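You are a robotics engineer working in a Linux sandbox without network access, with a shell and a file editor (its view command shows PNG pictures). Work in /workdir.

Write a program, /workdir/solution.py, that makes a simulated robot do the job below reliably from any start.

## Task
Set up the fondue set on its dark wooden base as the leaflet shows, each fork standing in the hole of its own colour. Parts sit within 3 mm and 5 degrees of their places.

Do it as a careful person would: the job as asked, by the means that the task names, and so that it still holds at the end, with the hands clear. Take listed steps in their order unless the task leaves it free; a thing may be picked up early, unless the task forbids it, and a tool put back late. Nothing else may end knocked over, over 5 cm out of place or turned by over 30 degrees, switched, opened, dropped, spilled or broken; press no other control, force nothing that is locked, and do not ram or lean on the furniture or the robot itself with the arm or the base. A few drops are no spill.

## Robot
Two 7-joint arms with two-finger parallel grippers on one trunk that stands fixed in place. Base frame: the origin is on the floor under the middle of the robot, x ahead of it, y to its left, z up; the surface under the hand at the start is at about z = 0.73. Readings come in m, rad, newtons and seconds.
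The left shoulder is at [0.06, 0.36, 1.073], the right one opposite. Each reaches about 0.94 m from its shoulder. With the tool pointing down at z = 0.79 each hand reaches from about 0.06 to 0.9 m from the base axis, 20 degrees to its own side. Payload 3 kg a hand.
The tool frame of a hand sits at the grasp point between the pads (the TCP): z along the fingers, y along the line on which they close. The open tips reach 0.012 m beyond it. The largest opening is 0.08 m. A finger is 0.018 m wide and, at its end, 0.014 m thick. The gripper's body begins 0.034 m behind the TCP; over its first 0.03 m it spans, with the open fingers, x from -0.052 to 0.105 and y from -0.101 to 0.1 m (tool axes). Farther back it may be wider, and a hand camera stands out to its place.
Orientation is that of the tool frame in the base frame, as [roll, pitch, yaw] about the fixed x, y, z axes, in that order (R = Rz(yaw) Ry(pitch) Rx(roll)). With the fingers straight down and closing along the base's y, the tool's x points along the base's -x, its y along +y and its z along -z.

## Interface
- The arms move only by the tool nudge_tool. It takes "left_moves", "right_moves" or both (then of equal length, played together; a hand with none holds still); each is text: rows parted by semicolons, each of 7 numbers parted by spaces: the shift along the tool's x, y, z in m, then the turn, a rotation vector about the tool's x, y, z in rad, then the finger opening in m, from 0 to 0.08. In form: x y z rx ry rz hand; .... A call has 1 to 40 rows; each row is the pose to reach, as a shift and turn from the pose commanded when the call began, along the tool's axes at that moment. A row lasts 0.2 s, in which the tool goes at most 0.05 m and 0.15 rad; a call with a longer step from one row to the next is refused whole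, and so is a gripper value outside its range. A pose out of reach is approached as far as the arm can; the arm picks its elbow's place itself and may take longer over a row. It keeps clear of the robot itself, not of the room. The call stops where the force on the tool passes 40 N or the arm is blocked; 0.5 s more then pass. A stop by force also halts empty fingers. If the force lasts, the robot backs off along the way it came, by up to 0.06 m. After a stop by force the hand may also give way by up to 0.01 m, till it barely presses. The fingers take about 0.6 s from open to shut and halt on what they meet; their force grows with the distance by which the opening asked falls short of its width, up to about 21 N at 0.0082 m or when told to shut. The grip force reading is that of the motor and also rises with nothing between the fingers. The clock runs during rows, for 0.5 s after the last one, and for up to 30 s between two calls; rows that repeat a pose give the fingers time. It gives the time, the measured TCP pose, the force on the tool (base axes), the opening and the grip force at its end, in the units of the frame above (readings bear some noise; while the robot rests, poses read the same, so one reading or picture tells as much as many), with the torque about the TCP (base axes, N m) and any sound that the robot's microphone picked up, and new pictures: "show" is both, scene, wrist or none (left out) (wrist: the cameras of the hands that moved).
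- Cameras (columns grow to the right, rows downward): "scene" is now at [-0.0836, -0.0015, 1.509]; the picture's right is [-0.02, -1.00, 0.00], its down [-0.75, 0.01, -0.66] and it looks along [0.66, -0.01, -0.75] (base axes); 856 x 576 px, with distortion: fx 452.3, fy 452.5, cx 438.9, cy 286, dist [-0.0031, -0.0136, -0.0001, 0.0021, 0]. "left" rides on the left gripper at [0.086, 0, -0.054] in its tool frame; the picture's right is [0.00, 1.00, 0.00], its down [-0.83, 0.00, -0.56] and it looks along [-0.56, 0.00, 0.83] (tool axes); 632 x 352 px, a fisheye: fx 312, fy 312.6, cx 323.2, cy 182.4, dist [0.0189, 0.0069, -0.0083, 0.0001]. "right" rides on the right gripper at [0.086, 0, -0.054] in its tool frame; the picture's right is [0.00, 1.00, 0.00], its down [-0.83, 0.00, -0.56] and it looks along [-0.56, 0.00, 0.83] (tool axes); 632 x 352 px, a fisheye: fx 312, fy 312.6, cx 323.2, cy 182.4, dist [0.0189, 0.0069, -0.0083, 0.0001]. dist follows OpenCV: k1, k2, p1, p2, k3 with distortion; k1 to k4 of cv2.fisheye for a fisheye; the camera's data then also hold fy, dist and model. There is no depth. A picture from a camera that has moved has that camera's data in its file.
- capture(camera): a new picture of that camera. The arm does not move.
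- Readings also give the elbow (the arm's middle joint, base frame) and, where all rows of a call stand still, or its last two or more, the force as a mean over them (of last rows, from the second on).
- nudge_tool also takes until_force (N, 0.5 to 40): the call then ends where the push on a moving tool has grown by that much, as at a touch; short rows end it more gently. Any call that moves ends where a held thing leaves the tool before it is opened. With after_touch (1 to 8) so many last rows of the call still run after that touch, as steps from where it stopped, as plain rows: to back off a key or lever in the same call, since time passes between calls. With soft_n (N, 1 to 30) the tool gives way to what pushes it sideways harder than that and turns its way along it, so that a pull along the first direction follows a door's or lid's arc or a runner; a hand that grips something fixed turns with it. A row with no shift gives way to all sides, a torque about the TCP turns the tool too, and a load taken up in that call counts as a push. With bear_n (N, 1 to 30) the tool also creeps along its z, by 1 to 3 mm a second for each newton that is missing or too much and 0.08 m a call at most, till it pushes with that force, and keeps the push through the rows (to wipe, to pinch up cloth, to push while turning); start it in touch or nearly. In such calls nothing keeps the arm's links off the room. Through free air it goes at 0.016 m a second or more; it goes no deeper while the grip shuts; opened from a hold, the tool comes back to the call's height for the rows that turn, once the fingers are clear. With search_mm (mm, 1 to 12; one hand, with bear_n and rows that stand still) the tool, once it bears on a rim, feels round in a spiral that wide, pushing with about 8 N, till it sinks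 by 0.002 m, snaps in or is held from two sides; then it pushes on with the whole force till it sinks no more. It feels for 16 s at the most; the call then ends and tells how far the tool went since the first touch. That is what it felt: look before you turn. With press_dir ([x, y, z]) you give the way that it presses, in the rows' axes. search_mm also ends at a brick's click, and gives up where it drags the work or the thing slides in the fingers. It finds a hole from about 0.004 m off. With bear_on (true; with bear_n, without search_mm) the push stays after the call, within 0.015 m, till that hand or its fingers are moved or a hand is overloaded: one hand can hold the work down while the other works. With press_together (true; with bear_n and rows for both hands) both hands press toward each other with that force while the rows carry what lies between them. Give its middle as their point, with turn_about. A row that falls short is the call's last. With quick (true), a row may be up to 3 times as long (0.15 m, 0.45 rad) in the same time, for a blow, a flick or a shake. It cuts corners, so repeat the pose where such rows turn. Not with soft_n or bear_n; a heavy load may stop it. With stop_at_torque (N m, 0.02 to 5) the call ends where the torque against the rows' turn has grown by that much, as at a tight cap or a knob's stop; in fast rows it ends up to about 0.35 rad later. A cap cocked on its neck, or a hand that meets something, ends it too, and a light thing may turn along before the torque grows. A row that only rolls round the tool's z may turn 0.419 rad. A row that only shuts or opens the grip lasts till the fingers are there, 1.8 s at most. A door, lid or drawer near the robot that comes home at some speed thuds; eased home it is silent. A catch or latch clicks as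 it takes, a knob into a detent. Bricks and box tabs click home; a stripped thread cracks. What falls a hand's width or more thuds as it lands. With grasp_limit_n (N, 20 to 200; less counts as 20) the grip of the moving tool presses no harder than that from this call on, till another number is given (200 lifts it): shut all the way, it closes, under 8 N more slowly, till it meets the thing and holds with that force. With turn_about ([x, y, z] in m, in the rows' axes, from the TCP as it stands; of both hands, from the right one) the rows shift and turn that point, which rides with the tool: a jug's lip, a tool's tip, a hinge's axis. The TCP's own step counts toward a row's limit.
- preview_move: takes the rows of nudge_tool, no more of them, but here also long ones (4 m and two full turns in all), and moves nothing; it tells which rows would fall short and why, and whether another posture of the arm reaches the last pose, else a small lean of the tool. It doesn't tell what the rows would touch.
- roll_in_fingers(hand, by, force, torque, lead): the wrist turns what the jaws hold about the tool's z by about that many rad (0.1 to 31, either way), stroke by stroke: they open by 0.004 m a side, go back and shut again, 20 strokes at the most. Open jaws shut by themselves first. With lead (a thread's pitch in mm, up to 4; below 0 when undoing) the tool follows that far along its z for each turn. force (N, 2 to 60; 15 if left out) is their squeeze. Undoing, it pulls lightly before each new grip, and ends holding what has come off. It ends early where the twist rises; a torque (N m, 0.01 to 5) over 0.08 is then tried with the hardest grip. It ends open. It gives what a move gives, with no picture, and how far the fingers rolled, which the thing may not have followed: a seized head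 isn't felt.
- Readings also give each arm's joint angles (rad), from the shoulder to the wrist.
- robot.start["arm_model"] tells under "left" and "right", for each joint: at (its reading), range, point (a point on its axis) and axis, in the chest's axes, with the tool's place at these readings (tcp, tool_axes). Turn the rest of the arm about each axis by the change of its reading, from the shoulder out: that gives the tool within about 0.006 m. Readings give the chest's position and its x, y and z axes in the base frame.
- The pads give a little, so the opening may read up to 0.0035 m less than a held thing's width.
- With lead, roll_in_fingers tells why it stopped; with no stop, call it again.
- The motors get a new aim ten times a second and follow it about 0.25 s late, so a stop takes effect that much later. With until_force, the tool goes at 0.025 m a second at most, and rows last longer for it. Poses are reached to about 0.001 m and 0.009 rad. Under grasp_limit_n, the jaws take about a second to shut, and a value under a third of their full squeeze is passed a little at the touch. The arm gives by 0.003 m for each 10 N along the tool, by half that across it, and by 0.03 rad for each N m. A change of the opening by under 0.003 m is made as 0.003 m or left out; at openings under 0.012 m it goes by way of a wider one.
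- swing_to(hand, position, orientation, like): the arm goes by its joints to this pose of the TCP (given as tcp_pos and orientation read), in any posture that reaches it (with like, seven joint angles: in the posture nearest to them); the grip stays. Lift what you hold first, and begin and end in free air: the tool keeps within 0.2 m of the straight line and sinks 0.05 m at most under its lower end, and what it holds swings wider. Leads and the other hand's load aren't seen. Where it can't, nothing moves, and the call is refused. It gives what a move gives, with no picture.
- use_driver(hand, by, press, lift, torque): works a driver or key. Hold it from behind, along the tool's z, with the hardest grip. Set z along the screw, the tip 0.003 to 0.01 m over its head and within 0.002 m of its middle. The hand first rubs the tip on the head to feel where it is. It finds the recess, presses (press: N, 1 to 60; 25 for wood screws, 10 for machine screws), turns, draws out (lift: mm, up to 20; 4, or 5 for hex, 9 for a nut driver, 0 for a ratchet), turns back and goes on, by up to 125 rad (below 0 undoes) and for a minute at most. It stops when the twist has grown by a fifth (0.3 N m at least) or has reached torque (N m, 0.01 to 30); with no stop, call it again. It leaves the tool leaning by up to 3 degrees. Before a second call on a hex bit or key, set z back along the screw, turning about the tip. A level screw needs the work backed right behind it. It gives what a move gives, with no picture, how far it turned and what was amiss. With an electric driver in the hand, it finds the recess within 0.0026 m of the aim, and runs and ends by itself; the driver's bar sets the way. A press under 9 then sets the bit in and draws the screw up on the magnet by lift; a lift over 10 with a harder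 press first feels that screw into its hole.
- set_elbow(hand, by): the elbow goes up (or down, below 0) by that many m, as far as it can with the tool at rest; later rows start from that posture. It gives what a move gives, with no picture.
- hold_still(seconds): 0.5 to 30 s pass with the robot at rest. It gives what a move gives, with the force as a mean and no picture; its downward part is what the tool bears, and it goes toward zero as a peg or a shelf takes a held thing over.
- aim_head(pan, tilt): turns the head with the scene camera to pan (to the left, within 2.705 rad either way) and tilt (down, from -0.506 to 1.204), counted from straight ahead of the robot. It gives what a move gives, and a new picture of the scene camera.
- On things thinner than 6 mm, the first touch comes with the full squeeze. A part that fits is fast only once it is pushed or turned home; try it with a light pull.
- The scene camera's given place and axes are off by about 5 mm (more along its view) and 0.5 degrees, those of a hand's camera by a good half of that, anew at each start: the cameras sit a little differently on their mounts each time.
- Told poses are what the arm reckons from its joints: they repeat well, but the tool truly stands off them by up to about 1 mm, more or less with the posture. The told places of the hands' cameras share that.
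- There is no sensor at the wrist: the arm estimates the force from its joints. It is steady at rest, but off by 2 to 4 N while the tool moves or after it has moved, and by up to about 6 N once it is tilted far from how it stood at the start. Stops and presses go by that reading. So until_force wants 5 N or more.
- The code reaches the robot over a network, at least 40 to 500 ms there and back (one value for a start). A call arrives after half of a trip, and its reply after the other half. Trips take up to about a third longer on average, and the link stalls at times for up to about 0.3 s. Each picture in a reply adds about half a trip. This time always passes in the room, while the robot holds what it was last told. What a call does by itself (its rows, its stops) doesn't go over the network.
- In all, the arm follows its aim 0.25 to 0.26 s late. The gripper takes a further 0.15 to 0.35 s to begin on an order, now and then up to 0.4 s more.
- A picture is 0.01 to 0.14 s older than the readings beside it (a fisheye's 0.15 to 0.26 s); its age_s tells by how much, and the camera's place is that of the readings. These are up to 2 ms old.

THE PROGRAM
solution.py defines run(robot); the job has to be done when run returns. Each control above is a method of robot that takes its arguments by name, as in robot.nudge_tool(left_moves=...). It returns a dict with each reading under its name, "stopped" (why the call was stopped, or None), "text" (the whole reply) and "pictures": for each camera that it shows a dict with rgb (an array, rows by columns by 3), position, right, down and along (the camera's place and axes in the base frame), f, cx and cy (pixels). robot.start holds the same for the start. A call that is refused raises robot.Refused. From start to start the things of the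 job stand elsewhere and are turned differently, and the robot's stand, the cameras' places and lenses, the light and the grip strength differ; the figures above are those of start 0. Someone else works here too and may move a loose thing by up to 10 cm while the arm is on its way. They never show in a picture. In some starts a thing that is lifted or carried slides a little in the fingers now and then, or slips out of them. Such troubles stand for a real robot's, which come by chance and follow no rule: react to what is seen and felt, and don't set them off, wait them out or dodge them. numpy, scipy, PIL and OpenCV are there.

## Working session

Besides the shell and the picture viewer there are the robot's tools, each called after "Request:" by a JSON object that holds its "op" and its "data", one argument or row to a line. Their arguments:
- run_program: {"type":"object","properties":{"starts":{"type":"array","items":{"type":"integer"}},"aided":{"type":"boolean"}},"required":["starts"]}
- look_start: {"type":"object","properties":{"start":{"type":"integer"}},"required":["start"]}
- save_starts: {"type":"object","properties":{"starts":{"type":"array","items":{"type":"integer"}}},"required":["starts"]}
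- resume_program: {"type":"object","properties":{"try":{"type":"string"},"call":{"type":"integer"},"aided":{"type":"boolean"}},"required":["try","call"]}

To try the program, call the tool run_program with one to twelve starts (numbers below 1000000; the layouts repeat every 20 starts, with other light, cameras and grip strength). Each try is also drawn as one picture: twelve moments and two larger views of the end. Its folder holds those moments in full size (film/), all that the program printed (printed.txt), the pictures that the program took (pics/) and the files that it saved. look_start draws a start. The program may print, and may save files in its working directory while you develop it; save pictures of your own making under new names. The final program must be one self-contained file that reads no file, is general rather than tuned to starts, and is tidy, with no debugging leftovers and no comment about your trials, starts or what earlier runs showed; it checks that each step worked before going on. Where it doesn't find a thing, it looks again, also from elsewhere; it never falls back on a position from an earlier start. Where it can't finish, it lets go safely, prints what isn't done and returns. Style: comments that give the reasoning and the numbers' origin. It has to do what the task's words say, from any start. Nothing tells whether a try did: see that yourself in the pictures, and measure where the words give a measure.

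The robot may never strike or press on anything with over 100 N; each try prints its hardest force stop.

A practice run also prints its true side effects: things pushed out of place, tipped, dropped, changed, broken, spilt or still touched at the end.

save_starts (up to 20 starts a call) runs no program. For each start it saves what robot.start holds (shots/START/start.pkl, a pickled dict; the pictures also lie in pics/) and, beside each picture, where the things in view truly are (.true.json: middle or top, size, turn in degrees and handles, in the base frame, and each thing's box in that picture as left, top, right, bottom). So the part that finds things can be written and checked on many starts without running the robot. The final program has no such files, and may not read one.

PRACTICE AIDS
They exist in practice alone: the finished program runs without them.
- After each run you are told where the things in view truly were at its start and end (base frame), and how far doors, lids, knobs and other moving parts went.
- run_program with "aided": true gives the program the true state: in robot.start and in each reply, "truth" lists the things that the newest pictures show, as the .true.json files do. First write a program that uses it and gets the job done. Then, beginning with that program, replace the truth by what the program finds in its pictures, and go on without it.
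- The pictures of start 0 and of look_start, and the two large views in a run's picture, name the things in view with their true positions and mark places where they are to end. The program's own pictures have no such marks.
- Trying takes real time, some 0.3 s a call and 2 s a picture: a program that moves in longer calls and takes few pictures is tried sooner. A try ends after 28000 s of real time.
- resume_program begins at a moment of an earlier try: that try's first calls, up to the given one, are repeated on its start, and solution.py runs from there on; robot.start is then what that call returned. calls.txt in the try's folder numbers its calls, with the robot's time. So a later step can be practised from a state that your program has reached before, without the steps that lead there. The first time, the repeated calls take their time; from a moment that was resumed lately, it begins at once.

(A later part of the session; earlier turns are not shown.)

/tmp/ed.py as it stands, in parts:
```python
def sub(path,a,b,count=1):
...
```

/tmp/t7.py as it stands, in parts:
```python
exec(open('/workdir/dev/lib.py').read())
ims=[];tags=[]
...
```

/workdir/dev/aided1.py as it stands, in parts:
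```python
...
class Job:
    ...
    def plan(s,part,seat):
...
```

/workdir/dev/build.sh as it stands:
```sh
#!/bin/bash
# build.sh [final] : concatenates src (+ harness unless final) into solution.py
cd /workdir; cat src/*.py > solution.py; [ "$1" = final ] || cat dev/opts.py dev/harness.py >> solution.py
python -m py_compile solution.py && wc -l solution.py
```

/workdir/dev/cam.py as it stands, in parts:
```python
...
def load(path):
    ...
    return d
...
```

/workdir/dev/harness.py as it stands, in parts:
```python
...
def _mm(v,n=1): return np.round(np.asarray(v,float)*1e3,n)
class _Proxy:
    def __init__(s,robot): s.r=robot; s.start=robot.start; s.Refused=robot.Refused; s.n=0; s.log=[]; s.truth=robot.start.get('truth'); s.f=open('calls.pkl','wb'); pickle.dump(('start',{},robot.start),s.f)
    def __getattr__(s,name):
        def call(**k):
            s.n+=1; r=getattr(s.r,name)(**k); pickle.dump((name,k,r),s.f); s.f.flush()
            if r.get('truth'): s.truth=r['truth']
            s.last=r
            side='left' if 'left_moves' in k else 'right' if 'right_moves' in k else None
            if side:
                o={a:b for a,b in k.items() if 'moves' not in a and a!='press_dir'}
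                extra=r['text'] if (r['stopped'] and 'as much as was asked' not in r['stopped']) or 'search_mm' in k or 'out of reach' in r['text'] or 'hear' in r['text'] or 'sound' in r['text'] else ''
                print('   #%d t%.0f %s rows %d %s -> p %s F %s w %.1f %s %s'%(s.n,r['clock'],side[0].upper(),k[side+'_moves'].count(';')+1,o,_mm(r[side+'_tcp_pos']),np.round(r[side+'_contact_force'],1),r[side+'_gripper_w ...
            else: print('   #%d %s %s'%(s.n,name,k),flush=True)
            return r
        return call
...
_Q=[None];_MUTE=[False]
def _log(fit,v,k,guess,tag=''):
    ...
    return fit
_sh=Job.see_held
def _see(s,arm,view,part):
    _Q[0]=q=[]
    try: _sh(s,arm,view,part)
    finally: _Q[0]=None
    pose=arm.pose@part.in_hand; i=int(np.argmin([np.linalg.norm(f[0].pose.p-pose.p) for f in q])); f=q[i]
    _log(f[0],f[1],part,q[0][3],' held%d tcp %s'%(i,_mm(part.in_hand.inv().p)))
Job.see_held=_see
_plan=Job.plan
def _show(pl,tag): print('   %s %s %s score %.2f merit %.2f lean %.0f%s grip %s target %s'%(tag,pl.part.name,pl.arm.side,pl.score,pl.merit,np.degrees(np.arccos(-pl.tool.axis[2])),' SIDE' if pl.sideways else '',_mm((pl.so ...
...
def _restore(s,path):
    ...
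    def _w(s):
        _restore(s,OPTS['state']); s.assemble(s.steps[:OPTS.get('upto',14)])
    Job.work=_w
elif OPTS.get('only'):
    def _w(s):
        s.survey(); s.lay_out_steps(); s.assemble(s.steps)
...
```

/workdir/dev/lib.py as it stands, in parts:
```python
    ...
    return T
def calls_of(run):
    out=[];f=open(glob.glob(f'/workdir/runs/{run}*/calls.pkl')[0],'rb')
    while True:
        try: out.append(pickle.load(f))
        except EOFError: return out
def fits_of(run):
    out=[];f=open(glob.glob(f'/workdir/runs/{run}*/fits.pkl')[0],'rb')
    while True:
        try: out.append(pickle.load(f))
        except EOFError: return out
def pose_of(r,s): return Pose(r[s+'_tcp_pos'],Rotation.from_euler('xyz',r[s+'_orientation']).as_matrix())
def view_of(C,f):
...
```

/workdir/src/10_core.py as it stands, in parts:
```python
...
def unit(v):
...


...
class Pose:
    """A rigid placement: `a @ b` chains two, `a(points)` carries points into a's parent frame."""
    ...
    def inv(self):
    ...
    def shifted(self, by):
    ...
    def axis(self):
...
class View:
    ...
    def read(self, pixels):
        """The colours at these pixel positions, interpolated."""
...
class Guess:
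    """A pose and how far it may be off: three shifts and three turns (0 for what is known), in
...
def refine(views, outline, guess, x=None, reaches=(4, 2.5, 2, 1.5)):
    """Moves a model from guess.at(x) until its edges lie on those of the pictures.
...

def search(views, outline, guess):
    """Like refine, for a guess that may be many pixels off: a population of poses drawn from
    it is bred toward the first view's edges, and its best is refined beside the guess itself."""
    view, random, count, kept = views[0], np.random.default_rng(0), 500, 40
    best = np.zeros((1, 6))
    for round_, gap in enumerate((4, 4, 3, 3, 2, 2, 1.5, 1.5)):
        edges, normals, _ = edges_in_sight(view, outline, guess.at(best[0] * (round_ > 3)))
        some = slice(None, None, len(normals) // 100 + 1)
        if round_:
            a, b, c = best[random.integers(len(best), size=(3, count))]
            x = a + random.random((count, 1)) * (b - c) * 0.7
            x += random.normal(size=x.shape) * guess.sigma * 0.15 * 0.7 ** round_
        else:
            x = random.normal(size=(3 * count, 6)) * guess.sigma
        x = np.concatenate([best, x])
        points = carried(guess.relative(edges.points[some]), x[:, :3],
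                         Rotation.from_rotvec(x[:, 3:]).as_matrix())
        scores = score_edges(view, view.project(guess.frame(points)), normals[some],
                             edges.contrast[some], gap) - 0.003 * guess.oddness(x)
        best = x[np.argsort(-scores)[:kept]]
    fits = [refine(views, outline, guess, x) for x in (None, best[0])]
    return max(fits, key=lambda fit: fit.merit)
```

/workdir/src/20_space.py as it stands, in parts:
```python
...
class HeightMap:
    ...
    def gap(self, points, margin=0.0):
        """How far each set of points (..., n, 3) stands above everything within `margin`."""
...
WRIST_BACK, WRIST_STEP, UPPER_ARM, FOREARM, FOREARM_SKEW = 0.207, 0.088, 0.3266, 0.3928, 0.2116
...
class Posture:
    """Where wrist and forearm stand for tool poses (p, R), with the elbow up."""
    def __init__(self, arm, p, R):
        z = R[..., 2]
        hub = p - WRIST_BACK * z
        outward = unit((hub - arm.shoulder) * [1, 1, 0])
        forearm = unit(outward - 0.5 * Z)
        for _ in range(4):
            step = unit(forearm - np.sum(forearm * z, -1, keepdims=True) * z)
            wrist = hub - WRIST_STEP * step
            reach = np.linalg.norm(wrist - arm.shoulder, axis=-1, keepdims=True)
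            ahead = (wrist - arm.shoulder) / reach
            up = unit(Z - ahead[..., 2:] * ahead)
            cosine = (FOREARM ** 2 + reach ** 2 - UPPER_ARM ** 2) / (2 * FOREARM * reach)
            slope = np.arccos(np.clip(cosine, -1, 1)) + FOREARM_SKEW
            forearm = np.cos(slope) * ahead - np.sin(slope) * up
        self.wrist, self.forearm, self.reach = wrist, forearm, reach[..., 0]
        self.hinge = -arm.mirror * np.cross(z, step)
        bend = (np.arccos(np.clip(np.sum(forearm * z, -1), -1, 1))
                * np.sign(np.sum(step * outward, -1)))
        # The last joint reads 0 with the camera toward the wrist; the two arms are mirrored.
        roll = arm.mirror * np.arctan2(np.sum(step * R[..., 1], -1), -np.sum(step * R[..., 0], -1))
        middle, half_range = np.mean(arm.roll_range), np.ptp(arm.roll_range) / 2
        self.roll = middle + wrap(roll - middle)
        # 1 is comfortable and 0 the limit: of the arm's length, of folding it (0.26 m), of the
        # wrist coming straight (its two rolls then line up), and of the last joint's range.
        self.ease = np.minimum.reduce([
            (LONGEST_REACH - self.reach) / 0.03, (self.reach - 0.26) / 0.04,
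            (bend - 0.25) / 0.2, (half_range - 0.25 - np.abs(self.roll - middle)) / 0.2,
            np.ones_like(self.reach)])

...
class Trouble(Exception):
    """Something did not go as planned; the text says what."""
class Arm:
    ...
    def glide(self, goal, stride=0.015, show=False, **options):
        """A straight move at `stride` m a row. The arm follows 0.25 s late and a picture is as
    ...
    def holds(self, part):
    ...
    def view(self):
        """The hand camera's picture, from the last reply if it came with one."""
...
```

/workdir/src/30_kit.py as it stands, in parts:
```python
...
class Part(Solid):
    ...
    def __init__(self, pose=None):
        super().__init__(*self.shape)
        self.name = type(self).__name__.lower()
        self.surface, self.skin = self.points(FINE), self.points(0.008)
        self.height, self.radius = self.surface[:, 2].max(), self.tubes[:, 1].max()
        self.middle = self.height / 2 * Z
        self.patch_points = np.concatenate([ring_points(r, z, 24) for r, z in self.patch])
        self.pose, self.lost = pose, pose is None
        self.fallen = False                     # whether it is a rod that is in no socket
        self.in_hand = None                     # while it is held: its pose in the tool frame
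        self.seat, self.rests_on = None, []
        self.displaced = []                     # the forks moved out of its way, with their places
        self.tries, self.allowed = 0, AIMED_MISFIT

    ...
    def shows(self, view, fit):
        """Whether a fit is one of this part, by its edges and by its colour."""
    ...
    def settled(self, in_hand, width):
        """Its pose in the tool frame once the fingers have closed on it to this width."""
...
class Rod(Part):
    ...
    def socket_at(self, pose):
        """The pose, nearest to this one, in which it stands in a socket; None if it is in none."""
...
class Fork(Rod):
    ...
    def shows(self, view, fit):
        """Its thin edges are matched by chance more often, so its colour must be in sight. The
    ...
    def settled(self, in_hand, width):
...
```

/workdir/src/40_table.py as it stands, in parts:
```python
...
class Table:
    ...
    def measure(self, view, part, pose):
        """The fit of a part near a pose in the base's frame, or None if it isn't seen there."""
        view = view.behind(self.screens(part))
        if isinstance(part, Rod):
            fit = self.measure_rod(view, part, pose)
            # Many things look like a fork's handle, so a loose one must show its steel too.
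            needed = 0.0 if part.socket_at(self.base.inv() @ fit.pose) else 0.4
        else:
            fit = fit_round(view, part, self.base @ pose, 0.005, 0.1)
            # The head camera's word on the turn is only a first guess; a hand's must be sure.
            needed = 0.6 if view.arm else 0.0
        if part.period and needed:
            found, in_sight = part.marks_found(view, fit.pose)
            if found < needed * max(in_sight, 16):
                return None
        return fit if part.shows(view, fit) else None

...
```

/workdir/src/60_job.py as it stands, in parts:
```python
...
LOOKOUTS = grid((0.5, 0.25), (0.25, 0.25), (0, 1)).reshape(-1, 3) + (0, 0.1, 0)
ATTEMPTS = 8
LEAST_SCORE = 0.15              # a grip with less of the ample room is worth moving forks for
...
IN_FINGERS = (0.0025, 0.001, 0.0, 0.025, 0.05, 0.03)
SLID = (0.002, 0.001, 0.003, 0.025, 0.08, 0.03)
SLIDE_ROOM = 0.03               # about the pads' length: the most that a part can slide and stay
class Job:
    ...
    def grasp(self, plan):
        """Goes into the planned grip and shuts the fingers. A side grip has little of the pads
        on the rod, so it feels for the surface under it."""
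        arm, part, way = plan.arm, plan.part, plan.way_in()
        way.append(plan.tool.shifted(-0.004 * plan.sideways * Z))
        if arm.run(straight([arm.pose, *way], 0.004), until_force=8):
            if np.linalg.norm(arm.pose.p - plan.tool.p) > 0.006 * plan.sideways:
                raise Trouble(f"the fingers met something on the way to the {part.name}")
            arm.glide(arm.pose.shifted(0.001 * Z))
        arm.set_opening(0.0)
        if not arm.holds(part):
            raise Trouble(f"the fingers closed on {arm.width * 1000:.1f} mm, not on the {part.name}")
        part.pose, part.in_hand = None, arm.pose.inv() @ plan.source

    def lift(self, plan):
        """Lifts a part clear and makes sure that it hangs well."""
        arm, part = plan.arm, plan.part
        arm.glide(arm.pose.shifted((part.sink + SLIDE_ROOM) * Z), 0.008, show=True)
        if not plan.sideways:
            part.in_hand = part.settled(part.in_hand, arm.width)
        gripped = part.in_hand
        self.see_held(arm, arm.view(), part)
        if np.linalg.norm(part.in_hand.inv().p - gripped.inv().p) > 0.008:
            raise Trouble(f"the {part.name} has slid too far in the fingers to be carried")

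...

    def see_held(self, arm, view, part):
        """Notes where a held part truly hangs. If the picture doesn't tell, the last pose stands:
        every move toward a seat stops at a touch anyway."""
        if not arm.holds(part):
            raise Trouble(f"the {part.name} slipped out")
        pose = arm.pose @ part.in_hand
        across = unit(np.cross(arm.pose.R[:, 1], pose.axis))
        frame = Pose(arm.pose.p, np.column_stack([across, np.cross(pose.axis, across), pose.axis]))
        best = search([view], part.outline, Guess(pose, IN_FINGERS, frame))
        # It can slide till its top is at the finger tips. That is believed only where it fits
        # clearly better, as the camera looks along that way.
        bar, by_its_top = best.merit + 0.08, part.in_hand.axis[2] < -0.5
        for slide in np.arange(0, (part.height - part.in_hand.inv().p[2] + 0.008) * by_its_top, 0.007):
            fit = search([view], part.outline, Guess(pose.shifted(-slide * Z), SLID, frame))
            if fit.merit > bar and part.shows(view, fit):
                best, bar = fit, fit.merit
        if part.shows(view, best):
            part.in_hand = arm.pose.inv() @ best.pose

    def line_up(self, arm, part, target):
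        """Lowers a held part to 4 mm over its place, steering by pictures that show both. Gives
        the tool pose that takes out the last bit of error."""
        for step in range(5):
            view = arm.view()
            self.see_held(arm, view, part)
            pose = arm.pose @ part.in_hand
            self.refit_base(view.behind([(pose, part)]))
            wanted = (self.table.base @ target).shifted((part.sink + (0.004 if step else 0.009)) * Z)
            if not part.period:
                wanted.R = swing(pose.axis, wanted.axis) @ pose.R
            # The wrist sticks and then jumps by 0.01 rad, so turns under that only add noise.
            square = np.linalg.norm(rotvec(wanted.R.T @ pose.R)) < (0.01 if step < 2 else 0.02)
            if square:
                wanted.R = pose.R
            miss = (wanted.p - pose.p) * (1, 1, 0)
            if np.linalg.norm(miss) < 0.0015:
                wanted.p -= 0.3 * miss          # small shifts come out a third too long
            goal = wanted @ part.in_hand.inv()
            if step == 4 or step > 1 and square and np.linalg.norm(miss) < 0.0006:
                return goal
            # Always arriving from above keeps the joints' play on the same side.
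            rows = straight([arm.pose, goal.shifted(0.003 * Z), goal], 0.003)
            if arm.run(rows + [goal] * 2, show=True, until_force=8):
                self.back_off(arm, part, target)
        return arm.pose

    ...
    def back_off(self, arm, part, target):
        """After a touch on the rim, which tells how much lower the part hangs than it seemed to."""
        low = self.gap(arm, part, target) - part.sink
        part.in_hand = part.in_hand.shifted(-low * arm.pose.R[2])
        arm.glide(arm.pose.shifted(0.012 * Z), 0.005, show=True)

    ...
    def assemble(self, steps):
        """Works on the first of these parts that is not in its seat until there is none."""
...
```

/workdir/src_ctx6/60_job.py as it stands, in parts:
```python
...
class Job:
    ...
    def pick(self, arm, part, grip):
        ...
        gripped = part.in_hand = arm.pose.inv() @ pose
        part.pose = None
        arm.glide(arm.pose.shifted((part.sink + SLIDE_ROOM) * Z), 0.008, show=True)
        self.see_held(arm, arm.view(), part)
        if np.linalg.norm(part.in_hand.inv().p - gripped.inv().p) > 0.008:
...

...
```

```bash
cd /workdir; cat > dev/show.sh <<'E'
#!/bin/bash
# show.sh RUN FROM TO [width]: log between call numbers, without base fits
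awk -v a=$2 -v b=$3 '/^   #[0-9]+/{n=substr($1,2)+0} n>=a && n<=b' /workdir/runs/$1/log.txt | grep -v "^      fit.* base sup 0.[6789]\|base sup 1.00" | grep -v "^ *$" | sed "s/'until_force': /uf/; s/'show': 'wrist'/pic/; s/  */ /g" | cut -c1-${4:-175}
E
dev/show.sh 016_start1 142 200 170
```

```text
 #142 t421 R rows 19 {uf8} -> p [574.4 26.6 914.1] F [-0.7 -3.3 -1.1] w 18.1 
 #143 t423 R rows 3 {} -> p [574.3 26.7 914.2] F [-0.6 -3.3 -1. ] w 8.0 
 #144 t426 R rows 11 {pic} -> p [574.5 26.3 979.6] F [-0.3 -2.3 0.1] w 7.1 
 fit[134] fork sup 0.92 view 1.00 p [574.8 25.9 787.3] d [ -0.6 0.5 -16.9] tilt 0.1 yaw 89.9 held3 tcp [ -0. -0.2 192.3] marks 1.00/52 | vs truth [-0.2 0.1 -0.7] tilt 0.0
PUT_BACK 
INSERT fork
 #145 t427 R rows 3 {pic} -> p [574.6 26.4 996.3] F [ 0.8 -2.1 -2.2] w 7.1 
 fit[135] fork sup 0.92 view 1.00 p [575.3 25.7 803.7] d [ 0.7 -0.1 0. ] tilt 0.3 yaw 89.9 held0 tcp [ -0. -0.4 192.3] marks 0.99/52 | vs truth [-0.2 -0.1 -1.3] tilt 0.0 
 #146 t430 R rows 10 {uf8, pic} -> p [574.7 26. 974.9] F [-0.6 -0.9 -1.3] w 7.1 
 fit[137] fork sup 0.97 view 1.00 p [574.8 24.9 782.3] d [-0.6 -0.1 0. ] tilt 0.2 yaw 90.0 held0 tcp [ -0. -0.2 192.3] marks 0.98/52 | vs truth [-0.3 -0.8 -0.7] tilt 0.0 
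 #147 t432 R rows 4 {uf8, pic} -> p [573.5 25.3 969.5] F [-2.5 -1.4 0. ] w 7.1 
 fit[139] fork sup 0.95 view 1.00 p [573.3 24.4 777.3] d [-0.4 -0.1 0. ] tilt 0.2 yaw 90.0 held0 tcp [ -0. -0.1 192.3] marks 0.98/52 | vs truth [-0.6 -0.3 -0.7] tilt 0.0 
 #148 t434 R rows 5 {uf8, pic} -> p [574.6 26.1 969.5] F [-2.7 -1.4 0.9] w 7.1 
 fit[141] fork sup 0.95 view 1.00 p [575. 25. 777.] d [ 0.2 -0.1 0. ] tilt 0.2 yaw 90.1 held0 tcp [ 0. -0.1 192.3] marks 0.99/52 | vs truth [-0. -0.6 -1. ] tilt 0.0 yaw 9
 #149 t441 R rows 32 {uf6} -> p [574.9 26.7 930.6] F [ 0.4 -0.7 -0.9] w 7.1 TOUCH 
 #150 t442 R rows 1 {} -> p [574.7 26.4 932.2] F [-0.8 -0.4 -0.3] w 7.1 
 #151 t444 R rows 3 {} -> p [574.6 26.3 931.9] F [-1. -1.7 -0.2] w 18.3 
 #152 t446 R rows 10 {pic} -> p [ 574.6 26. 1001.7] F [-1.1 -2.4 0.4] w 18.3 
 fit[143] fork sup 0.95 view 0.74 p [574.9 25.4 738.3] d [-0.1 -0.5 -0. ] tilt 0.3 yaw 90.1 marks 1.00/40 | vs truth [-0. -1.1 -0.7] tilt 0.0 yaw 90.0
fork: the fork has slid too far in the fingers to be carried
REVIEW 
 #153 t451 R rows 18 {pic} -> p [ 692. -327.2 1041.4] F [-1.3 -0.6 0.7] w 18.3 
 fit[145] fork sup 0.92 view 0.72 p [ 776.7 -327.7 748.3] d [-0.3 0.2 -0. ] tilt 0.2 yaw 90.0 marks 0.98/40 | vs truth [ 0. -0.5 -0.7] tilt 0.0 yaw 90.0
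CARRY fork
 plan fork right score 0.33 merit 0.47 lean 0 grip [ 0. 0. 175.] target [-127. 0. 10.]
 #154 t456 R rows 18 {pic} -> p [576.4 26.6 983. ] F [-0.5 -2. -1.2] w 18.3 
 fit[146] fork sup 0.91 view 0.75 p [574.3 25.2 738.1] d [-0.8 -0.9 -0. ] tilt 0.4 yaw 90.1 marks 1.00/44 | vs truth [-0.4 -1.2 -0.9] tilt 0.0 yaw 90.0
 plan fork right score 0.33 merit 0.48 lean 0 grip [ 0. -0. 175.] target [-127. 0. 10.]
 GRASP fork right score 0.33 merit 0.48 lean 0 grip [ 0. -0. 175.] target [-127. 0. 10.]
 #155 t460 R rows 18 {uf8} -> p [574.3 26.8 913.4] F [-0.9 -0.9 1.2] w 18.3 
 #156 t462 R rows 3 {} -> p [574.3 26.9 913.5] F [-0.9 -0.7 1.3] w 8.0 
 #157 t465 R rows 11 {pic} -> p [574.8 26.3 978.4] F [-0.9 -1.8 -1.3] w 8.0 
 fit[147] fork sup 0.93 view 1.00 p [575.6 24.8 803. ] d [0.7 0.5 0. ] tilt 0.5 yaw 90.5 held0 tcp [ -0.2 0.3 175.4] marks 0.96/52 | vs truth [ 0.3 -0.3 -1. ] tilt 0.0 ya
INSERT fork
 #158 t471 R rows 27 {pic} -> p [ 725.4 -327.9 988.7] F [-1.8 -2.2 -1. ] w 8.0 
 fit[148] fork sup 0.78 view 1.00 p [ 725. -329.3 813.4] d [-0.4 -0.6 0. ] tilt 0.4 yaw 90.0 held0 tcp [ -0.1 0.3 175.4] marks 0.94/52 | vs truth [ 0.3 -0.6 -0.6] tilt 0.
 #159 t475 R rows 10 {uf8, pic} -> p [ 727.5 -326.3 967.9] F [-0.8 -2.5 -0.3] w 8.0 
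 fit[150] fork sup 0.83 view 1.00 p [ 727.5 -327.5 792.3] d [-0. 0.1 -0. ] tilt 0.4 yaw 90.0 held0 tcp [ -0.1 0.5 175.4] marks 0.98/52 | vs truth [ 0.9 0.1 -0.7] tilt 0.0
 #160 t476 R rows 4 {uf8, pic} -> p [ 727. -326.3 963.1] F [-1.2 -2.4 -0.3] w 8.0 
 fit[152] fork sup 0.82 view 1.00 p [ 727.1 -327.7 787.7] d [ 0.3 -0. 0. ] tilt 0.4 yaw 90.0 held0 tcp [ -0.1 0.4 175.4] marks 0.96/52 | vs truth [ 0.3 -0.1 -1.3] tilt 0.
 #161 t484 R rows 32 {uf6} -> p [ 727.5 -326.2 923.6] F [-1.5 -2. -1.3] w 8.0 TOUCH 
 #162 t485 R rows 1 {} -> p [ 727.5 -326.1 924.5] F [-1.6 -2.1 -1.4] w 8.0 
 #163 t486 R rows 3 {} -> p [ 727.4 -326. 924.6] F [-1.5 -2.1 -1.1] w 18.1 
 #164 t489 R rows 9 {pic} -> p [ 727.1 -326.2 994.4] F [ 0.6 -2.5 -2.4] w 18.1 
 fit[155] fork sup 0.76 view 0.73 p [ 727.6 -328.3 748.4] d [ 0.6 -0.4 0.1] tilt 0.5 yaw 89.9 marks 0.86/44 | vs truth [ 0.9 -0.5 -0.6] tilt 0.0 yaw 90.0
 => fork off [ 0.5 -0.8 0.1] tilt 0.5 yaw 0.0 misfit 0.31
CARRY fork
 plan fork right score 1.00 merit 1.23 lean 1 grip [ -0. 0. 175.] target [-127. 50. 10.]
 #165 t495 R rows 24 {pic} -> p [575.8 195.8 984.1] F [-1. -1.2 -1.2] w 18.1 
 fit[156] fork sup 0.99 view 0.75 p [575. 193.7 738.4] d [-1.6 -0.8 -0.1] tilt 0.2 yaw 89.8 marks 1.00/44 | vs truth [ 0.1 -0.9 -0.6] tilt 0.0 yaw 90.0
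 plan fork right score 0.94 merit 1.18 lean 0 grip [ 0. 0. 175.] target [-127. 50. 10.]
 GRASP fork right score 0.94 merit 1.18 lean 0 grip [ 0. 0. 175.] target [-127. 50. 10.]
 #166 t500 R rows 19 {uf8} -> p [574.6 195. 913.7] F [-0.8 -1.1 -1.1] w 18.1 
 #167 t501 R rows 3 {} -> p [574.7 195. 914. ] F [-0.4 -1.1 -1.1] w 8.0 
 #168 t504 R rows 11 {pic} -> p [574.7 194.4 978.7] F [ 0.1 -2.5 -0.9] w 8.0 
 fit[157] fork sup 0.88 view 1.00 p [575.5 192.9 802.9] d [0.1 0.3 0. ] tilt 0.3 yaw 89.8 held0 tcp [ -0. 0.2 175.6] marks 0.98/52 | vs truth [ 0.4 -0.5 -1.1] tilt 0.0 ya
INSERT fork
 #169 t511 R rows 29 {pic} -> p [ 675.2 -327.6 989.9] F [-0.5 -2. -0.9] w 8.0 
 fit[158] fork sup 0.81 view 1.00 p [ 674.7 -328.6 813.9] d [-0.7 0.1 -0. ] tilt 0.3 yaw 89.8 held0 tcp [ -0.1 0.2 175.6] marks 0.98/52 | vs truth [ 0. -0.1 -1.1] tilt 0.
 #170 t514 R rows 10 {uf8, pic} -> p [ 677.6 -326.3 968.6] F [-0.1 -1.1 -0.1] w 8.0 
 fit[160] fork sup 0.82 view 1.00 p [ 677.6 -327.3 792.7] d [0. 0.1 0. ] tilt 0.3 yaw 89.8 held0 tcp [ -0. 0.1 175.6] marks 0.95/52 | vs truth [-0.1 0.1 -0.3] tilt 0.0 ya
 #171 t516 R rows 4 {uf8, pic} -> p [ 677.8 -326.4 963.8] F [ 0. -1.6 -0.8] w 8.0 
 fit[162] fork sup 0.81 view 1.00 p [ 677.7 -327.8 787.8] d [ 0.2 -0.1 0. ] tilt 0.3 yaw 89.8 held0 tcp [ -0. -0.2 175.6] marks 0.96/52 | vs truth [-0.3 -0.3 -0.2] tilt 0
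 #172 t518 R rows 4 {uf8, pic} -> p [ 676.8 -326.5 962.1] F [-0.8 -0.1 -1.3] w 8.0 
 fit[164] fork sup 0.81 view 1.00 p [ 674.6 -327.5 786.4] d [-2.4 -0.2 0. ] tilt 0.9 yaw 89.7 held0 tcp [ -0.1 0.1 175.6] marks 0.94/52 | vs truth [-1. 0.1 -0.7] tilt 0.0
 #173 t520 R rows 5 {uf8, pic} -> p [ 678.8 -326.8 962.9] F [-1.8 -0.4 0.4] w 8.0 
 fit[166] fork sup 0.74 view 1.00 p [ 674.7 -327.6 787.4] d [-1.9 0.3 0. ] tilt 1.7 yaw 89.7 held0 tcp [ -0. 1. 175.6] marks 0.98/52 | vs truth [-1.4 -0.3 -0.6] tilt 0.0 
 #174 t524 R rows 35 {uf6} -> p [ 676.9 -326.8 959.1] F [-0.5 -2. 0. ] w 8.0 TOUCH 
 #175 t525 R rows 5 {pic} -> p [ 676.5 -326.9 971.2] F [-1.6 -1.1 -2. ] w 8.0 
 fit[168] fork sup 0.84 view 1.00 p [ 681.5 -326. 795.1] d [3.7 0.1 0.1] tilt 1.5 yaw 89.7 held0 tcp [ -0. 0.3 175.7] marks 0.99/52 | vs truth [ 0. 0.3 -1. ] tilt 2.0 yaw
 #176 t527 R rows 5 {uf8, pic} -> p [ 676.7 -327. 967.9] F [-2.5 -3.5 -2.1] w 8.0 
 fit[170] fork sup 0.79 view 1.00 p [ 677.9 -328.7 792.3] d [ 0.3 -0.2 0. ] tilt 0.5 yaw 90.2 held0 tcp [ -0. 0.1 175.7] marks 0.97/52 | vs truth [ 0.4 -0. -0.7] tilt 0.0
 #177 t529 R rows 4 {uf8, pic} -> p [ 675.4 -327. 962.9] F [-0.1 -2.9 -2.2] w 8.0 
 fit[172] fork sup 0.84 view 1.00 p [ 674.6 -328.9 787.1] d [-2. -0.4 0. ] tilt 0.8 yaw 90.2 held0 tcp [ -0.1 0.7 175.7] marks 0.92/52 | vs truth [-0.5 0. -0.9] tilt 0.0 
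 #178 t531 R rows 5 {uf8, pic} -> p [ 678.5 -325.7 963.3] F [-0.4 -2.4 -0.2] w 8.0 
 fit[174] fork sup 0.75 view 1.00 p [ 679.8 -327.5 787.6] d [1.9 0.2 0. ] tilt 0.5 yaw 90.2 held0 tcp [ -0.1 -0. 175.7] marks 0.88/52 | vs truth [ 0.2 -0.8 -0.4] tilt 0.0
 #179 t534 R rows 5 {uf8, pic} -> p [ 675.5 -326. 962.7] F [-1.8 -2.7 -1.8] w 8.0 
 fit[176] fork sup 0.75 view 1.00 p [ 674.6 -327.2 787. ] d [-2.3 0.3 0. ] tilt 0.6 yaw 90.1 held0 tcp [ 0. 0.4 175.7] marks 0.94/52 | vs truth [-0.5 0.3 -1. ] tilt 0.0 y
 #180 t536 R rows 33 {uf6} -> p [ 678.5 -326.4 958.9] F [-0.6 -2.1 -2.3] w 8.0 TOUCH 
 #181 t538 R rows 5 {pic} -> p [ 678.3 -326.3 971.1] F [-1.3 -3.2 -2.4] w 8.0 
 fit[178] fork sup 0.81 view 1.00 p [ 679. -328. 795.2] d [ 1.8 -0.2 0. ] tilt 0.4 yaw 90.2 held0 tcp [ -0. 0. 175.6] marks 0.92/52 | vs truth [-0.3 -0.3 -0.8] tilt 0.0 y
 #182 t540 R rows 4 {uf8, pic} -> p [ 676.1 -325.8 968.2] F [-1. -2.3 -0.1] w 8.0 
 fit[180] fork sup 0.78 view 1.00 p [ 676.6 -327.3 792.3] d [ 0.1 0.1 -0. ] tilt 0.4 yaw 90.1 held0 tcp [ 0. 0. 175.6] marks 0.93/52 | vs truth [-0.6 -0.7 -0.7] tilt 0.0 
 #183 t542 R rows 4 {uf8, pic} -> p [ 677. -327. 963.] F [-0.6 -2.3 -0.1] w 8.0 
 fit[182] fork sup 0.78 view 1.00 p [ 678. -328.4 787.1] d [0.4 0.1 0. ] tilt 0.5 yaw 90.2 held0 tcp [ -0. -0.2 175.6] marks 0.98/52 | vs truth [ 0.3 0.2 -0.9] tilt 0.0 y
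 #184 t544 R rows 5 {uf8, pic} -> p [ 675.8 -326.5 962.7] F [-1.7 -1.1 0.2] w 8.0 
 fit[184] fork sup 0.76 view 1.00 p [ 674.5 -328.1 786.8] d [-2.5 -0. 0. ] tilt 0.8 yaw 90.1 held0 tcp [ 0. 0.6 175.6] marks 0.96/52 | vs truth [-0.3 -0.5 -1.2] tilt 0.0 
 #185 t546 R rows 5 {uf8, pic} -> p [ 678. -325.5 963. ] F [-0.3 -2.1 -0.2] w 8.0 
 fit[186] fork sup 0.71 view 1.00 p [ 674.4 -327.6 787.2] d [-2.2 -0.8 0.1] tilt 2.3 yaw 90.2 held0 tcp [ -0.4 2.8 175.5] marks 0.85/52 | vs truth [-1. -0.4 -0.9] tilt 0.
 #186 t549 R rows 36 {uf6} -> p [ 673.9 -327.9 959.1] F [ 0.5 -2.7 0.2] w 8.0 TOUCH 
 #187 t567 R rows 5 {'bear_n': 10, 'search_mm': 4} -> p [ 674.7 -327.3 958.3] F [-0.4 -2.4 5.5] w 8.0 clock: 566.6 | left_tcp_pos: [0.4209, 0.6202, 1.1195] | left_orienta
 #188 t567 R rows 1 {} -> p [ 674.2 -327.1 958.2] F [-1. -3. 3.6] w 8.0 
 #189 t569 R rows 5 {pic} -> p [ 674. -327.2 967.6] F [ 1.2 -1.2 -1.6] w 8.0 
PUT_BACK 
INSERT fork
 #190 t576 R rows 30 {pic} -> p [571.2 194.2 979.9] F [ 1. -2.3 -0.1] w 8.0 
 fit[188] fork sup 0.96 view 1.00 p [577.5 194.1 804.9] d [3.5 0.5 0.3] tilt 2.3 yaw 89.8 held0 tcp [ -0.2 -0.7 175. ] marks 1.00/52 | vs truth [-0.4 -1.1 -0.2] tilt 2.0 
 #191 t579 R rows 10 {uf8, pic} -> p [575.5 192.7 958.2] F [ 1.6 -2.2 0.3] w 8.0 
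 fit[190] fork sup 0.94 view 1.00 p [573.4 192.8 782.7] d [-0.4 0. 0. ] tilt 0.4 yaw 90.0 held0 tcp [ -0.2 -1.1 175. ] marks 1.00/52 | vs truth [-0.9 -0.4 -1.3] tilt 1.0 
 #192 t581 R rows 4 {uf8, pic} -> p [576. 193. 953.5] F [ 1.5 -1.1 0.4] w 8.0 
 fit[192] fork sup 0.92 view 1.00 p [573.8 192.8 778.6] d [-0.3 -0. 0. ] tilt 0.5 yaw 90.0 held0 tcp [ -0.2 -0.9 175. ] marks 1.00/52 | vs truth [-0.4 -0.4 -0.4] tilt 1.0
 #193 t583 R rows 5 {uf8, pic} -> p [576.9 192.5 953.3] F [ 0.2 -1.2 0.2] w 8.0 
 fit[194] fork sup 0.96 view 1.00 p [574.7 192.6 778.3] d [0.1 0. 0. ] tilt 0.5 yaw 90.1 held0 tcp [ -0.1 -0.8 175. ] marks 1.00/52 | vs truth [-0.4 -0.6 -0.7] tilt 1.0 y
 #194 t591 R rows 32 {uf6} -> p [577.3 193.7 913.4] F [ 0.7 -1. -0.9] w 8.0 TOUCH 
 #195 t591 R rows 1 {} -> p [576.9 192.5 914.5] F [ 1.1 -1.6 -2.6] w 8.0 
 #196 t593 R rows 3 {} -> p [576.9 192.4 914.5] F [ 0.6 -2.5 -1.3] w 18.1 
 #197 t596 R rows 9 {pic} -> p [576.6 192.8 983.8] F [-2.5 -0.8 -0.5] w 18.1 
 fit[196] fork sup 0.99 view 0.76 p [574.8 193.9 738.2] d [-0.3 0.8 -0. ] tilt 0.2 yaw 89.9 marks 1.00/44 | vs truth [-0.2 -0.7 -0.8] tilt 0.0 yaw 90.0
fork: the fork does not go in
REVIEW 
 #198 t601 R rows 24 {pic} -> p [ 644.1 -328.6 1042.6] F [ 0.6 -0.9 -0.7] w 18.1 
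 fit[198] fork sup 0.79 view 0.72 p [ 727.4 -328.1 747.9] d [ 0.4 -0.3 0.1] tilt 0.4 yaw 90.1 marks 0.87/38 | vs truth [ 0.7 -0.5 -1.1] tilt 0.0 yaw 90.0
 fit[200] fork sup 0.98 view 0.57 p [ 776.5 -327.7 747.7] d [-0.6 -0. 0. ] tilt 0.3 yaw 90.1 marks 0.96/23 NOSHOW | vs truth [-0.2 -0.3 -1.3] tilt 0.0 yaw 90.0
 #199 t604 R rows 7 {pic} -> p [ 705.9 -368. 1038.8] F [-2.1 -1.5 -2.1] w 18.1 
 fit[202] fork sup 0.99 view 0.72 p [ 777. -328.3 748. ] d [-0.7 -0.6 0. ] tilt 0.4 yaw 90.0 marks 0.97/38 | vs truth [ 0.3 -0.8 -1. ] tilt 0.0 yaw 90.0
CARRY fork
 plan fork right score 1.00 merit 1.14 lean 7 grip [ 0. 0. 175.] target [-127. 50. 10.]
 #200 t611 R rows 26 {pic} -> p [576.7 196.8 984.1] F [-1.2 -2.2 0. ] w 18.1 
 fit[203] fork sup 1.00 view 0.76 p [574.7 193.9 737.8] d [-1.3 -0.5 -0.1] tilt 0.2 yaw 89.9 marks 1.00/48 | vs truth [-0.1 -0.8 -1.2] tilt 0.0 yaw 90.0
 plan fork right score 0.95 merit 1.18 lean 0 grip [ 0. -0. 175.] target [-127. 50. 10.]
 GRASP fork right score 0.95 merit 1.18 lean 0 grip [ 0. -0. 175.] target [-127. 50. 10.]
```

```bash
cd /workdir; cat /tmp/ed.py; cp /tmp/ed.py dev/ed.py; cp /tmp/t7.py dev/t_findfork.py
cat > /tmp/e9.py <<'E'
exec(open('/workdir/dev/ed.py').read())
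import re
s=open(J).read()
a=s.index('    def see_held('); b=s.index('    def line_up(')
s=s[:a]+'''    def see_held(self, arm, view, part, doubt=0.0):
        """Notes where a held part truly hangs. The last pose stands unless another fits better by
        `doubt`; if the picture doesn't tell, every move toward a seat stops at a touch anyway."""
        if not arm.holds(part):
            raise Trouble(f"the {part.name} slipped out")
        # Each search starts from the grip itself, so that the errors of the looks don't add up.
        pose = arm.pose @ part.gripped
        across = unit(np.cross(arm.pose.R[:, 1], pose.axis))
        frame = Pose(arm.pose.p, np.column_stack([across, np.cross(pose.axis, across), pose.axis]))
        # It can slide till its top is at the finger tips. That is believed only where it fits
        # clearly better, as the camera looks along that way.
        most = (part.height - part.gripped.inv().p[2] + 0.008) * (part.gripped.axis[2] < -0.5)
        guesses = [(Guess(pose, IN_FINGERS, frame), 0.0)] + [
            (Guess(pose.shifted(-slide * Z), SLID, frame), 0.08) for slide in np.arange(0, most, 0.007)]
        bar = rate(view, part.outline, arm.pose @ part.in_hand).merit + doubt
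        for guess, handicap in guesses:
            fit = search([view], part.outline, guess)
            if fit.merit - handicap > bar and part.shows(view, fit):
                part.in_hand, bar = arm.pose.inv() @ fit.pose, fit.merit - handicap

'''+s[b:]
open(J,'w').write(s)
sub(J,'''            self.see_held(arm, view, part)
            pose = arm.pose @ part.in_hand
            self.refit_base''','''            # Close over a hole, its rim can pass for the part's lower end, which has an eighth of
            # a fork's outline; a slide or a swing puts twice as much of it out of place.
            close = self.gap(arm, part, target) < part.sink + SLIDE_ROOM / 2
            self.see_held(arm, view, part, doubt=0.15 * close)
            pose = arm.pose @ part.in_hand
            self.refit_base''')
sub(J,'''        part.in_hand = part.in_hand.shifted(-low * arm.pose.R[2])
        arm.glide(arm.pose.shifted(0.012 * Z), 0.005, show=True)''','''        part.gripped, part.in_hand = (pose.shifted(-low * arm.pose.R[2])
                                      for pose in (part.gripped, part.in_hand))
        arm.glide(arm.pose.shifted(SLIDE_ROOM * Z), 0.006, show=True)''')
sub(J,'''        part.pose, part.in_hand = None, arm.pose.inv() @ plan.source
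''','''        part.pose = None
        part.gripped = part.in_hand = arm.pose.inv() @ plan.source
''')
sub(J,'''            part.in_hand = part.settled(part.in_hand, arm.width)
        gripped = part.in_hand
        self.see_held(arm, arm.view(), part)
        if np.linalg.norm(part.in_hand.inv().p - gripped.inv().p) > 0.008:''','''            part.gripped = part.in_hand = part.settled(part.gripped, arm.width)
        self.see_held(arm, arm.view(), part)
        if np.linalg.norm(part.in_hand.inv().p - part.gripped.inv().p) > 0.008:''')
sub(K,'''        self.in_hand = None                     # while it is held: its pose in the tool frame
''','''        self.gripped = self.in_hand = None      # its pose in the tool frame: at first, and now
''')
sub(C,'''def search(views, outline, guess):''','''def rate(view, outline, pose):
    """The fit of a model at just this pose."""
    return refine([view], outline, Guess(pose, np.full(6, 1e-6)), reaches=(1.5,))


def search(views, outline, guess):''')
sub(T,'''            # Many things look like a fork's handle, so a loose one must show its steel too.
            needed = 0.0 if part.socket_at(self.base.inv() @ fit.pose) else 0.4''','''            # Many things look like a fork's handle, so a lost one must show its steel too.
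            needed = 0.4 * (part.lost and not part.socket_at(self.base.inv() @ fit.pose))''')
sub(S,'''        self.wrist, self.forearm, self.reach = wrist, forearm, reach[..., 0]
''','''        self.wrist, self.forearm, self.reach = wrist, forearm, reach[..., 0]
        slope -= FOREARM_SKEW
        self.elbow = wrist - FOREARM * (np.cos(slope) * ahead - np.sin(slope) * up)
''')
H='/workdir/dev/harness.py'
s=open(H).read()
a=s.index('_sh=Job.see_held'); b=s.index('_plan=Job.plan')
s=s[:a]+'''_sh=Job.see_held
def _see(s,arm,view,part,**k):
    _Q[0]=q=[]; old=part.in_hand
    try: _sh(s,arm,view,part,**k)
    finally: _Q[0]=None
    pose=arm.pose@part.in_hand; b=max(q,key=lambda f:f[0].merit)[0]
    _log(rate(view,part.outline,pose),view,part,Guess(arm.pose@old,np.ones(6)),' %s tcp %s best %.2f %s'%('kept' if part.in_hand is old else 'held',_mm(part.in_hand.inv().p),b.support,_mm(b.pose.p-pose.p)))
Job.see_held=_see
'''+s[b:]
s=s.replace("s.f=open('calls.pkl','wb'); pickle.dump(('start',{},robot.start),s.f)","s.save(('start',{},robot.start))")
s=s.replace("pickle.dump((name,k,r),s.f); s.f.flush()","s.save((name,k,r))")
s=s.replace("    def __getattr__(s,name):","""    def save(s,c):
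        r=dict(c[2]); r['pictures']={k:dict(p,rgb=cv2.imencode('.png',np.asarray(p['rgb']))[1].tobytes()) for k,p in (r.get('pictures') or {}).items()}
        with open('calls_%02d.pkl'%(s.n//60),'ab') as f: pickle.dump((c[0],c[1],r),f)
    def __getattr__(s,name):""")
s=s.replace("'TOUCH' if r['stopped'] else '',extra","('TOUCH ' if r['stopped'] else '')+_elbow(r,side),extra")
s=s.replace("class _Proxy:","""def _elbow(r,side):
    a=[a for a in _J.arms if a.side==side][0]; R=Rotation.from_euler('xyz',r[side+'_orientation']).as_matrix(); d=np.array(r[side+'_elbow'])-Posture(a,np.array(r[side+'_tcp_pos']),R).elbow
    return 'e%d/%d'%(np.linalg.norm(d)*1e3,d[2]*1e3)
class _Proxy:""")
open(H,'w').write(s)
s=open('/workdir/dev/lib.py').read()
a=s.index('def calls_of'); b=s.index('def fits_of')
s=s[:a]+'''def calls_of(run):
    out=[]
    for n in sorted(glob.glob(f'/workdir/runs/{run}/calls_*.pkl')):
        f=open(n,'rb')
        while True:
            try: out.append(pickle.load(f))
            except EOFError: break
    for c in out:
        for p in c[2]['pictures'].values(): p['rgb']=cv2.imdecode(np.frombuffer(p['rgb'],np.uint8),-1)
    return out
'''+s[b:].replace("runs/{run}*/fits","runs/{run}/fits")
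open('/workdir/dev/lib.py','w').write(s)
E
python /tmp/e9.py && dev/build.sh
```

```text
def sub(path,a,b,count=1):
    s=open(path).read(); assert a in s,(path,a[:60]); open(path,'w').write(s.replace(a,b,count))
def cut(path,a,b,new):
    s=open(path).read(); i=s.index(a); j=s.index(b,i) if b else len(s); open(path,'w').write(s[:i]+new+s[j:])
C,S,K,T,M,J=['/workdir/src/%s.py'%n for n in ('10_core','20_space','30_kit','40_table','50_moves','60_job')]
2263 solution.py
```

```bash
cd /workdir; python - <<'E'
exec(open('/workdir/dev/ed.py').read())
H='/workdir/dev/harness.py'
sub(H,"_restore(s,OPTS['state']); s.assemble(s.steps[:OPTS.get('upto',14)])","""_restore(s,OPTS['state'])
        for p in s.steps[:OPTS.get('upto',14)]:
            try: s.assemble([p])
            except Trouble as t: print('GAVE UP',t)""")
sub('/workdir/src/60_job.py','ATTEMPTS = 8','ATTEMPTS = 6')
E
cat > dev/opts.py <<'E'

OPTS=dict(state='/workdir/runs/016_start19/state_193.pkl', drop=dict(fork=[None,0.35,None,0.6,None,0.5]))
E
dev/build.sh; sed -n 193,197p runs/016_start19/calls.txt | cut -c1-150; dev/show.sh 016_start1 15 33
```

```text
2266 solution.py
193 591.6 s nudge_tool
194 593.6 s nudge_tool
195 598.4 s nudge_tool
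196 604.3 s nudge_tool
197 605.9 s nudge_tool
 #15 t72 R rows 23 {pic} -> p [ 673.3 -214.3 934.5] F [-1.6 -3.2 -1.7] w 80.0 
CARRY cup
 plan cup right score 1.00 merit 1.19 lean 9 grip [ 0. -0. 27.] target [-0. 0. 10.]
 #16 t74 R rows 3 {} -> p [ 673.3 -214.3 934.5] F [-1.5 -3.3 -1.7] w 76.0 
 #17 t79 R rows 23 {pic} -> p [475.8 173.8 832. ] F [-1.2 -0.5 -0.2] w 76.0 
 fit[18] cup sup 0.82 view 1.00 p [488.8 173.6 734.5] d [ 4.1 -0.8 -0.6] tilt 11.1 yaw -0.3 | vs truth [ 0.3 -0.7 -0.8] tilt 10.0 yaw -177.0
 plan cup right score 1.00 merit 1.19 lean 11 grip [ 0. 0. 27.] target [-0. 0. 10.]
 GRASP cup right score 1.00 merit 1.19 lean 11 grip [ 0. 0. 27.] target [-0. 0. 10.]
 #18 t84 R rows 20 {uf8} -> p [483.6 173.9 761.2] F [-1.1 -2.3 -1.3] w 76.0 
 #19 t85 R rows 3 {} -> p [484. 173.6 761.2] F [-1.7 -1.1 -1.5] w 55.9 
 #20 t87 R rows 8 {pic} -> p [483. 173.8 799.4] F [ 0.8 -0.5 -0.1] w 46.0 TOUCH clock: 87.1 | left_tcp_pos: [0.421, 0.6202, 1.1195] | left_orientation: [3.14, -0.003, -2.544] 
 #21 t89 R rows 3 {} -> p [483.2 173.9 799.5] F [ 0. -0.6 -0.7] w 76.4 
 #22 t92 R rows 9 {pic} -> p [483.1 173.5 869.1] F [-0.5 -2.6 0.2] w 76.4 
 fit[19] cup sup 0.88 view 1.00 p [489.1 170.5 734. ] d [ 0.3 -3. -0.6] tilt 11.2 yaw -0.3 | vs truth [ 0.6 0.2 -1.4] tilt 11.0 yaw -174.0
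cup: stopped in row 6 (right hand): the held thing left the tool; the commanded pose is now the measured one
REVIEW 
CARRY cup
 plan cup right score 1.00 merit 1.19 lean 11 grip [ 0. 0. 27.] target [-0. 0. 10.]
 #23 t93 R rows 4 {pic} -> p [478.5 170.5 830.2] F [ 0.1 -1.5 -1.2] w 76.4 
 fit[20] cup sup 0.80 view 1.00 p [489.2 170.4 734.4] d [ 0.1 -0.1 0.4] tilt 11.3 yaw -0.3 | vs truth [ 0.7 0.1 -0.9] tilt 11.0 yaw -174.0
 plan cup right score 1.00 merit 1.19 lean 11 grip [ 0. 0. 27.] target [-0. 0. 10.]
 GRASP cup right score 1.00 merit 1.19 lean 11 grip [ 0. 0. 27.] target [-0. 0. 10.]
 #24 t98 R rows 18 {uf8} -> p [484.4 170.2 761.5] F [-0.8 -1.5 -1.3] w 76.4 
 #25 t100 R rows 3 {} -> p [484.3 170.2 761. ] F [-1.1 -1.2 -2. ] w 55.6 
 #26 t102 R rows 8 {pic} -> p [484.2 170.2 801.2] F [-1.8 -0.3 -1.4] w 55.6 
 fit[21] cup sup 0.59 view 0.74 p [489.2 169.4 774.4] d [-0.1 -0.4 -0. ] tilt 10.3 yaw -0.4 held0 tcp [ 0.1 -0. 27. ] | vs truth [ 1. -0.5 -0.8] tilt 11.0 yaw -174.0
INSERT cup
 #27 t109 R rows 29 {pic} -> p [ 727.2 -200.1 816.9] F [-2.1 -1. -0.7] w 55.6 
 fit[22] cup sup 0.56 view 0.76 p [ 726.4 -200.6 789.7] d [-0.8 -0.1 0. ] tilt 0.6 yaw -15.1 held0 tcp [ 0.6 0.2 27. ] | vs truth [-0.4 0.5 -1.3] tilt 1.0 yaw 171.0
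 #28 t112 R rows 10 {uf8, pic} -> p [ 727.1 -199.3 795. ] F [-1.2 -3.4 -0.9] w 55.6 
 fit[24] cup sup 0.58 view 0.76 p [ 725.8 -199.9 768.1] d [-0.3 -0.1 0. ] tilt 0.8 yaw -15.1 held0 tcp [ 0.7 0.2 27. ] | vs truth [ 0.1 0.2 -0.9] tilt 1.0 yaw 171.0
 #29 t114 R rows 4 {uf8, pic} -> p [ 727.7 -199.5 789.8] F [-1. -2.4 -1.1] w 55.4 
 fit[26] cup sup 0.57 view 0.75 p [ 727.2 -200. 762.6] d [ 0. 0. -0.] tilt 0.3 yaw -15.1 held0 tcp [ 0.7 0.2 27. ] | vs truth [ 0.2 0.1 -1.4] tilt 1.0 yaw 171.0
 #30 t118 R rows 15 {uf6} -> p [ 727.6 -198.9 775.5] F [-3. -1.9 -0.5] w 55.4 TOUCH 
 #31 t119 R rows 1 {} -> p [ 727.4 -199. 776.3] F [-2.8 -0.8 -0.7] w 55.4 
 #32 t120 R rows 3 {} -> p [ 727.4 -198.9 776.4] F [-2.7 -0.8 0. ] w 75.6 
 #33 t123 R rows 10 {pic} -> p [ 727.2 -199. 847.2] F [ 0.9 -1.1 -2.5] w 75.6 
 fit[29] cup sup 0.90 view 1.00 p [ 727. -199.9 749.2] d [-0.2 0.3 1. ] tilt 0.8 yaw -15.0 | vs truth [0. 0.4 0.2] tilt 0.0 yaw 172.0
 => cup off [0.5 0.3 1. ] tilt 0.7 yaw -105.0 misfit 0.38
CARRY crown
 plan crown right score 1.00 merit 1.17 lean 8 grip [ 0. 0. 26.] target [ 0. 0. 39.]
```

Request:
{"op": "resume_program", "data": {
  "try": "016_start19",
  "call": 193,
  "aided": true
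}}

```text
start 19: the program ran to its end; ended at 1164 s after 155 calls; force stops 0; side effects: none; picture: runs/017_start19/film.png
truly, at the start (base frame, m): burner cup middle [0.586, 0.106, 0.757], turned 97.0 degrees; burner crown middle [0.543, -0.064, 0.751], turned 143.0 degrees; stand leg middle [0.515, -0.15, 0.786], turned 90.0 degrees; stand leg middle [0.515, -0.195, 0.786], turned 90.0 degrees; stand leg middle [0.515, -0.24, 0.786], turned 90.0 degrees; pot ring middle [0.695, -0.43, 0.751], turned 90.0 degrees; cheese pot middle [0.652, 0.262, 0.779], turned -164.0 degrees; splash collar middle [0.537, -0.35, 0.751], turned 90.0 degrees; fondue fork middle [0.525, 0.253, 0.836], turned 90.0 degrees; fondue fork middle [0.525, 0.127, 0.836], turned 90.0 degrees; fondue fork middle [0.525, 0.295, 0.836], turned 90.0 degrees; fondue fork middle [0.525, 0.085, 0.836], turned 90.0 degrees; fondue fork middle [0.525, 0.211, 0.836], turned 90.0 degrees; fondue fork middle [0.525, 0.169, 0.836], turned 90.0 degrees; fondue parts board middle [0.615, -0.1, 0.749], turned 90.0 degrees; fondue base middle [0.677, -0.1, 0.761], turned 90.0 degrees
truly, at the end (base frame, m): burner cup middle [0.677, -0.099, 0.767], turned 105.0 degrees; burner crown middle [0.676, -0.099, 0.79], turned 150.0 degrees; stand leg middle [0.707, -0.049, 0.794], turned 114.0 degrees; stand leg middle [0.706, -0.151, 0.794], turned 91.0 degrees; stand leg middle [0.618, -0.1, 0.794], turned 99.0 degrees; pot ring middle [0.677, -0.099, 0.833], turned -150.0 degrees; cheese pot middle [0.678, -0.1, 0.871], turned 89.0 degrees; splash collar middle [0.678, -0.1, 0.915], turned 93.0 degrees; fondue fork middle [0.727, -0.227, 0.846], turned 90.0 degrees; fondue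 fork middle [0.677, -0.226, 0.846], turned 90.0 degrees; fondue fork middle [0.627, -0.227, 0.846], turned -91.0 degrees; fondue fork middle [0.727, 0.027, 0.846], turned 77.0 degrees; fondue fork middle [0.677, 0.027, 0.846], turned 90.0 degrees; fondue fork middle [0.627, 0.027, 0.846], turned 90.0 degrees; teal t-shirt middle [0.418, 0.578, 0.752], its own corners (two of the hem, then the upper outer ends) [[0.376, 0.598, 0.731], [0.411, 0.564, 0.752], [0.334, 0.645, 0.733], [0.386, 0.504, 0.731]], the middle of its top edge [0.517, 0.656, 0.734], 24% lying open; fondue leaflet middle [0.35, -0.3, 0.863], turned 90.0 degrees
 TROUBLES ['#19 practice drop', '#41 the fork does not go in', '#85 practice drop', '#131 practice drop'] misfits cu0.5 cr0.4 le0.2 le0.2 le0.1 ri0.3 po0.2 co0.3 fo0.6 fo0.2 fo0.1 fo0.1 fo0.1 fo0.3 []
```

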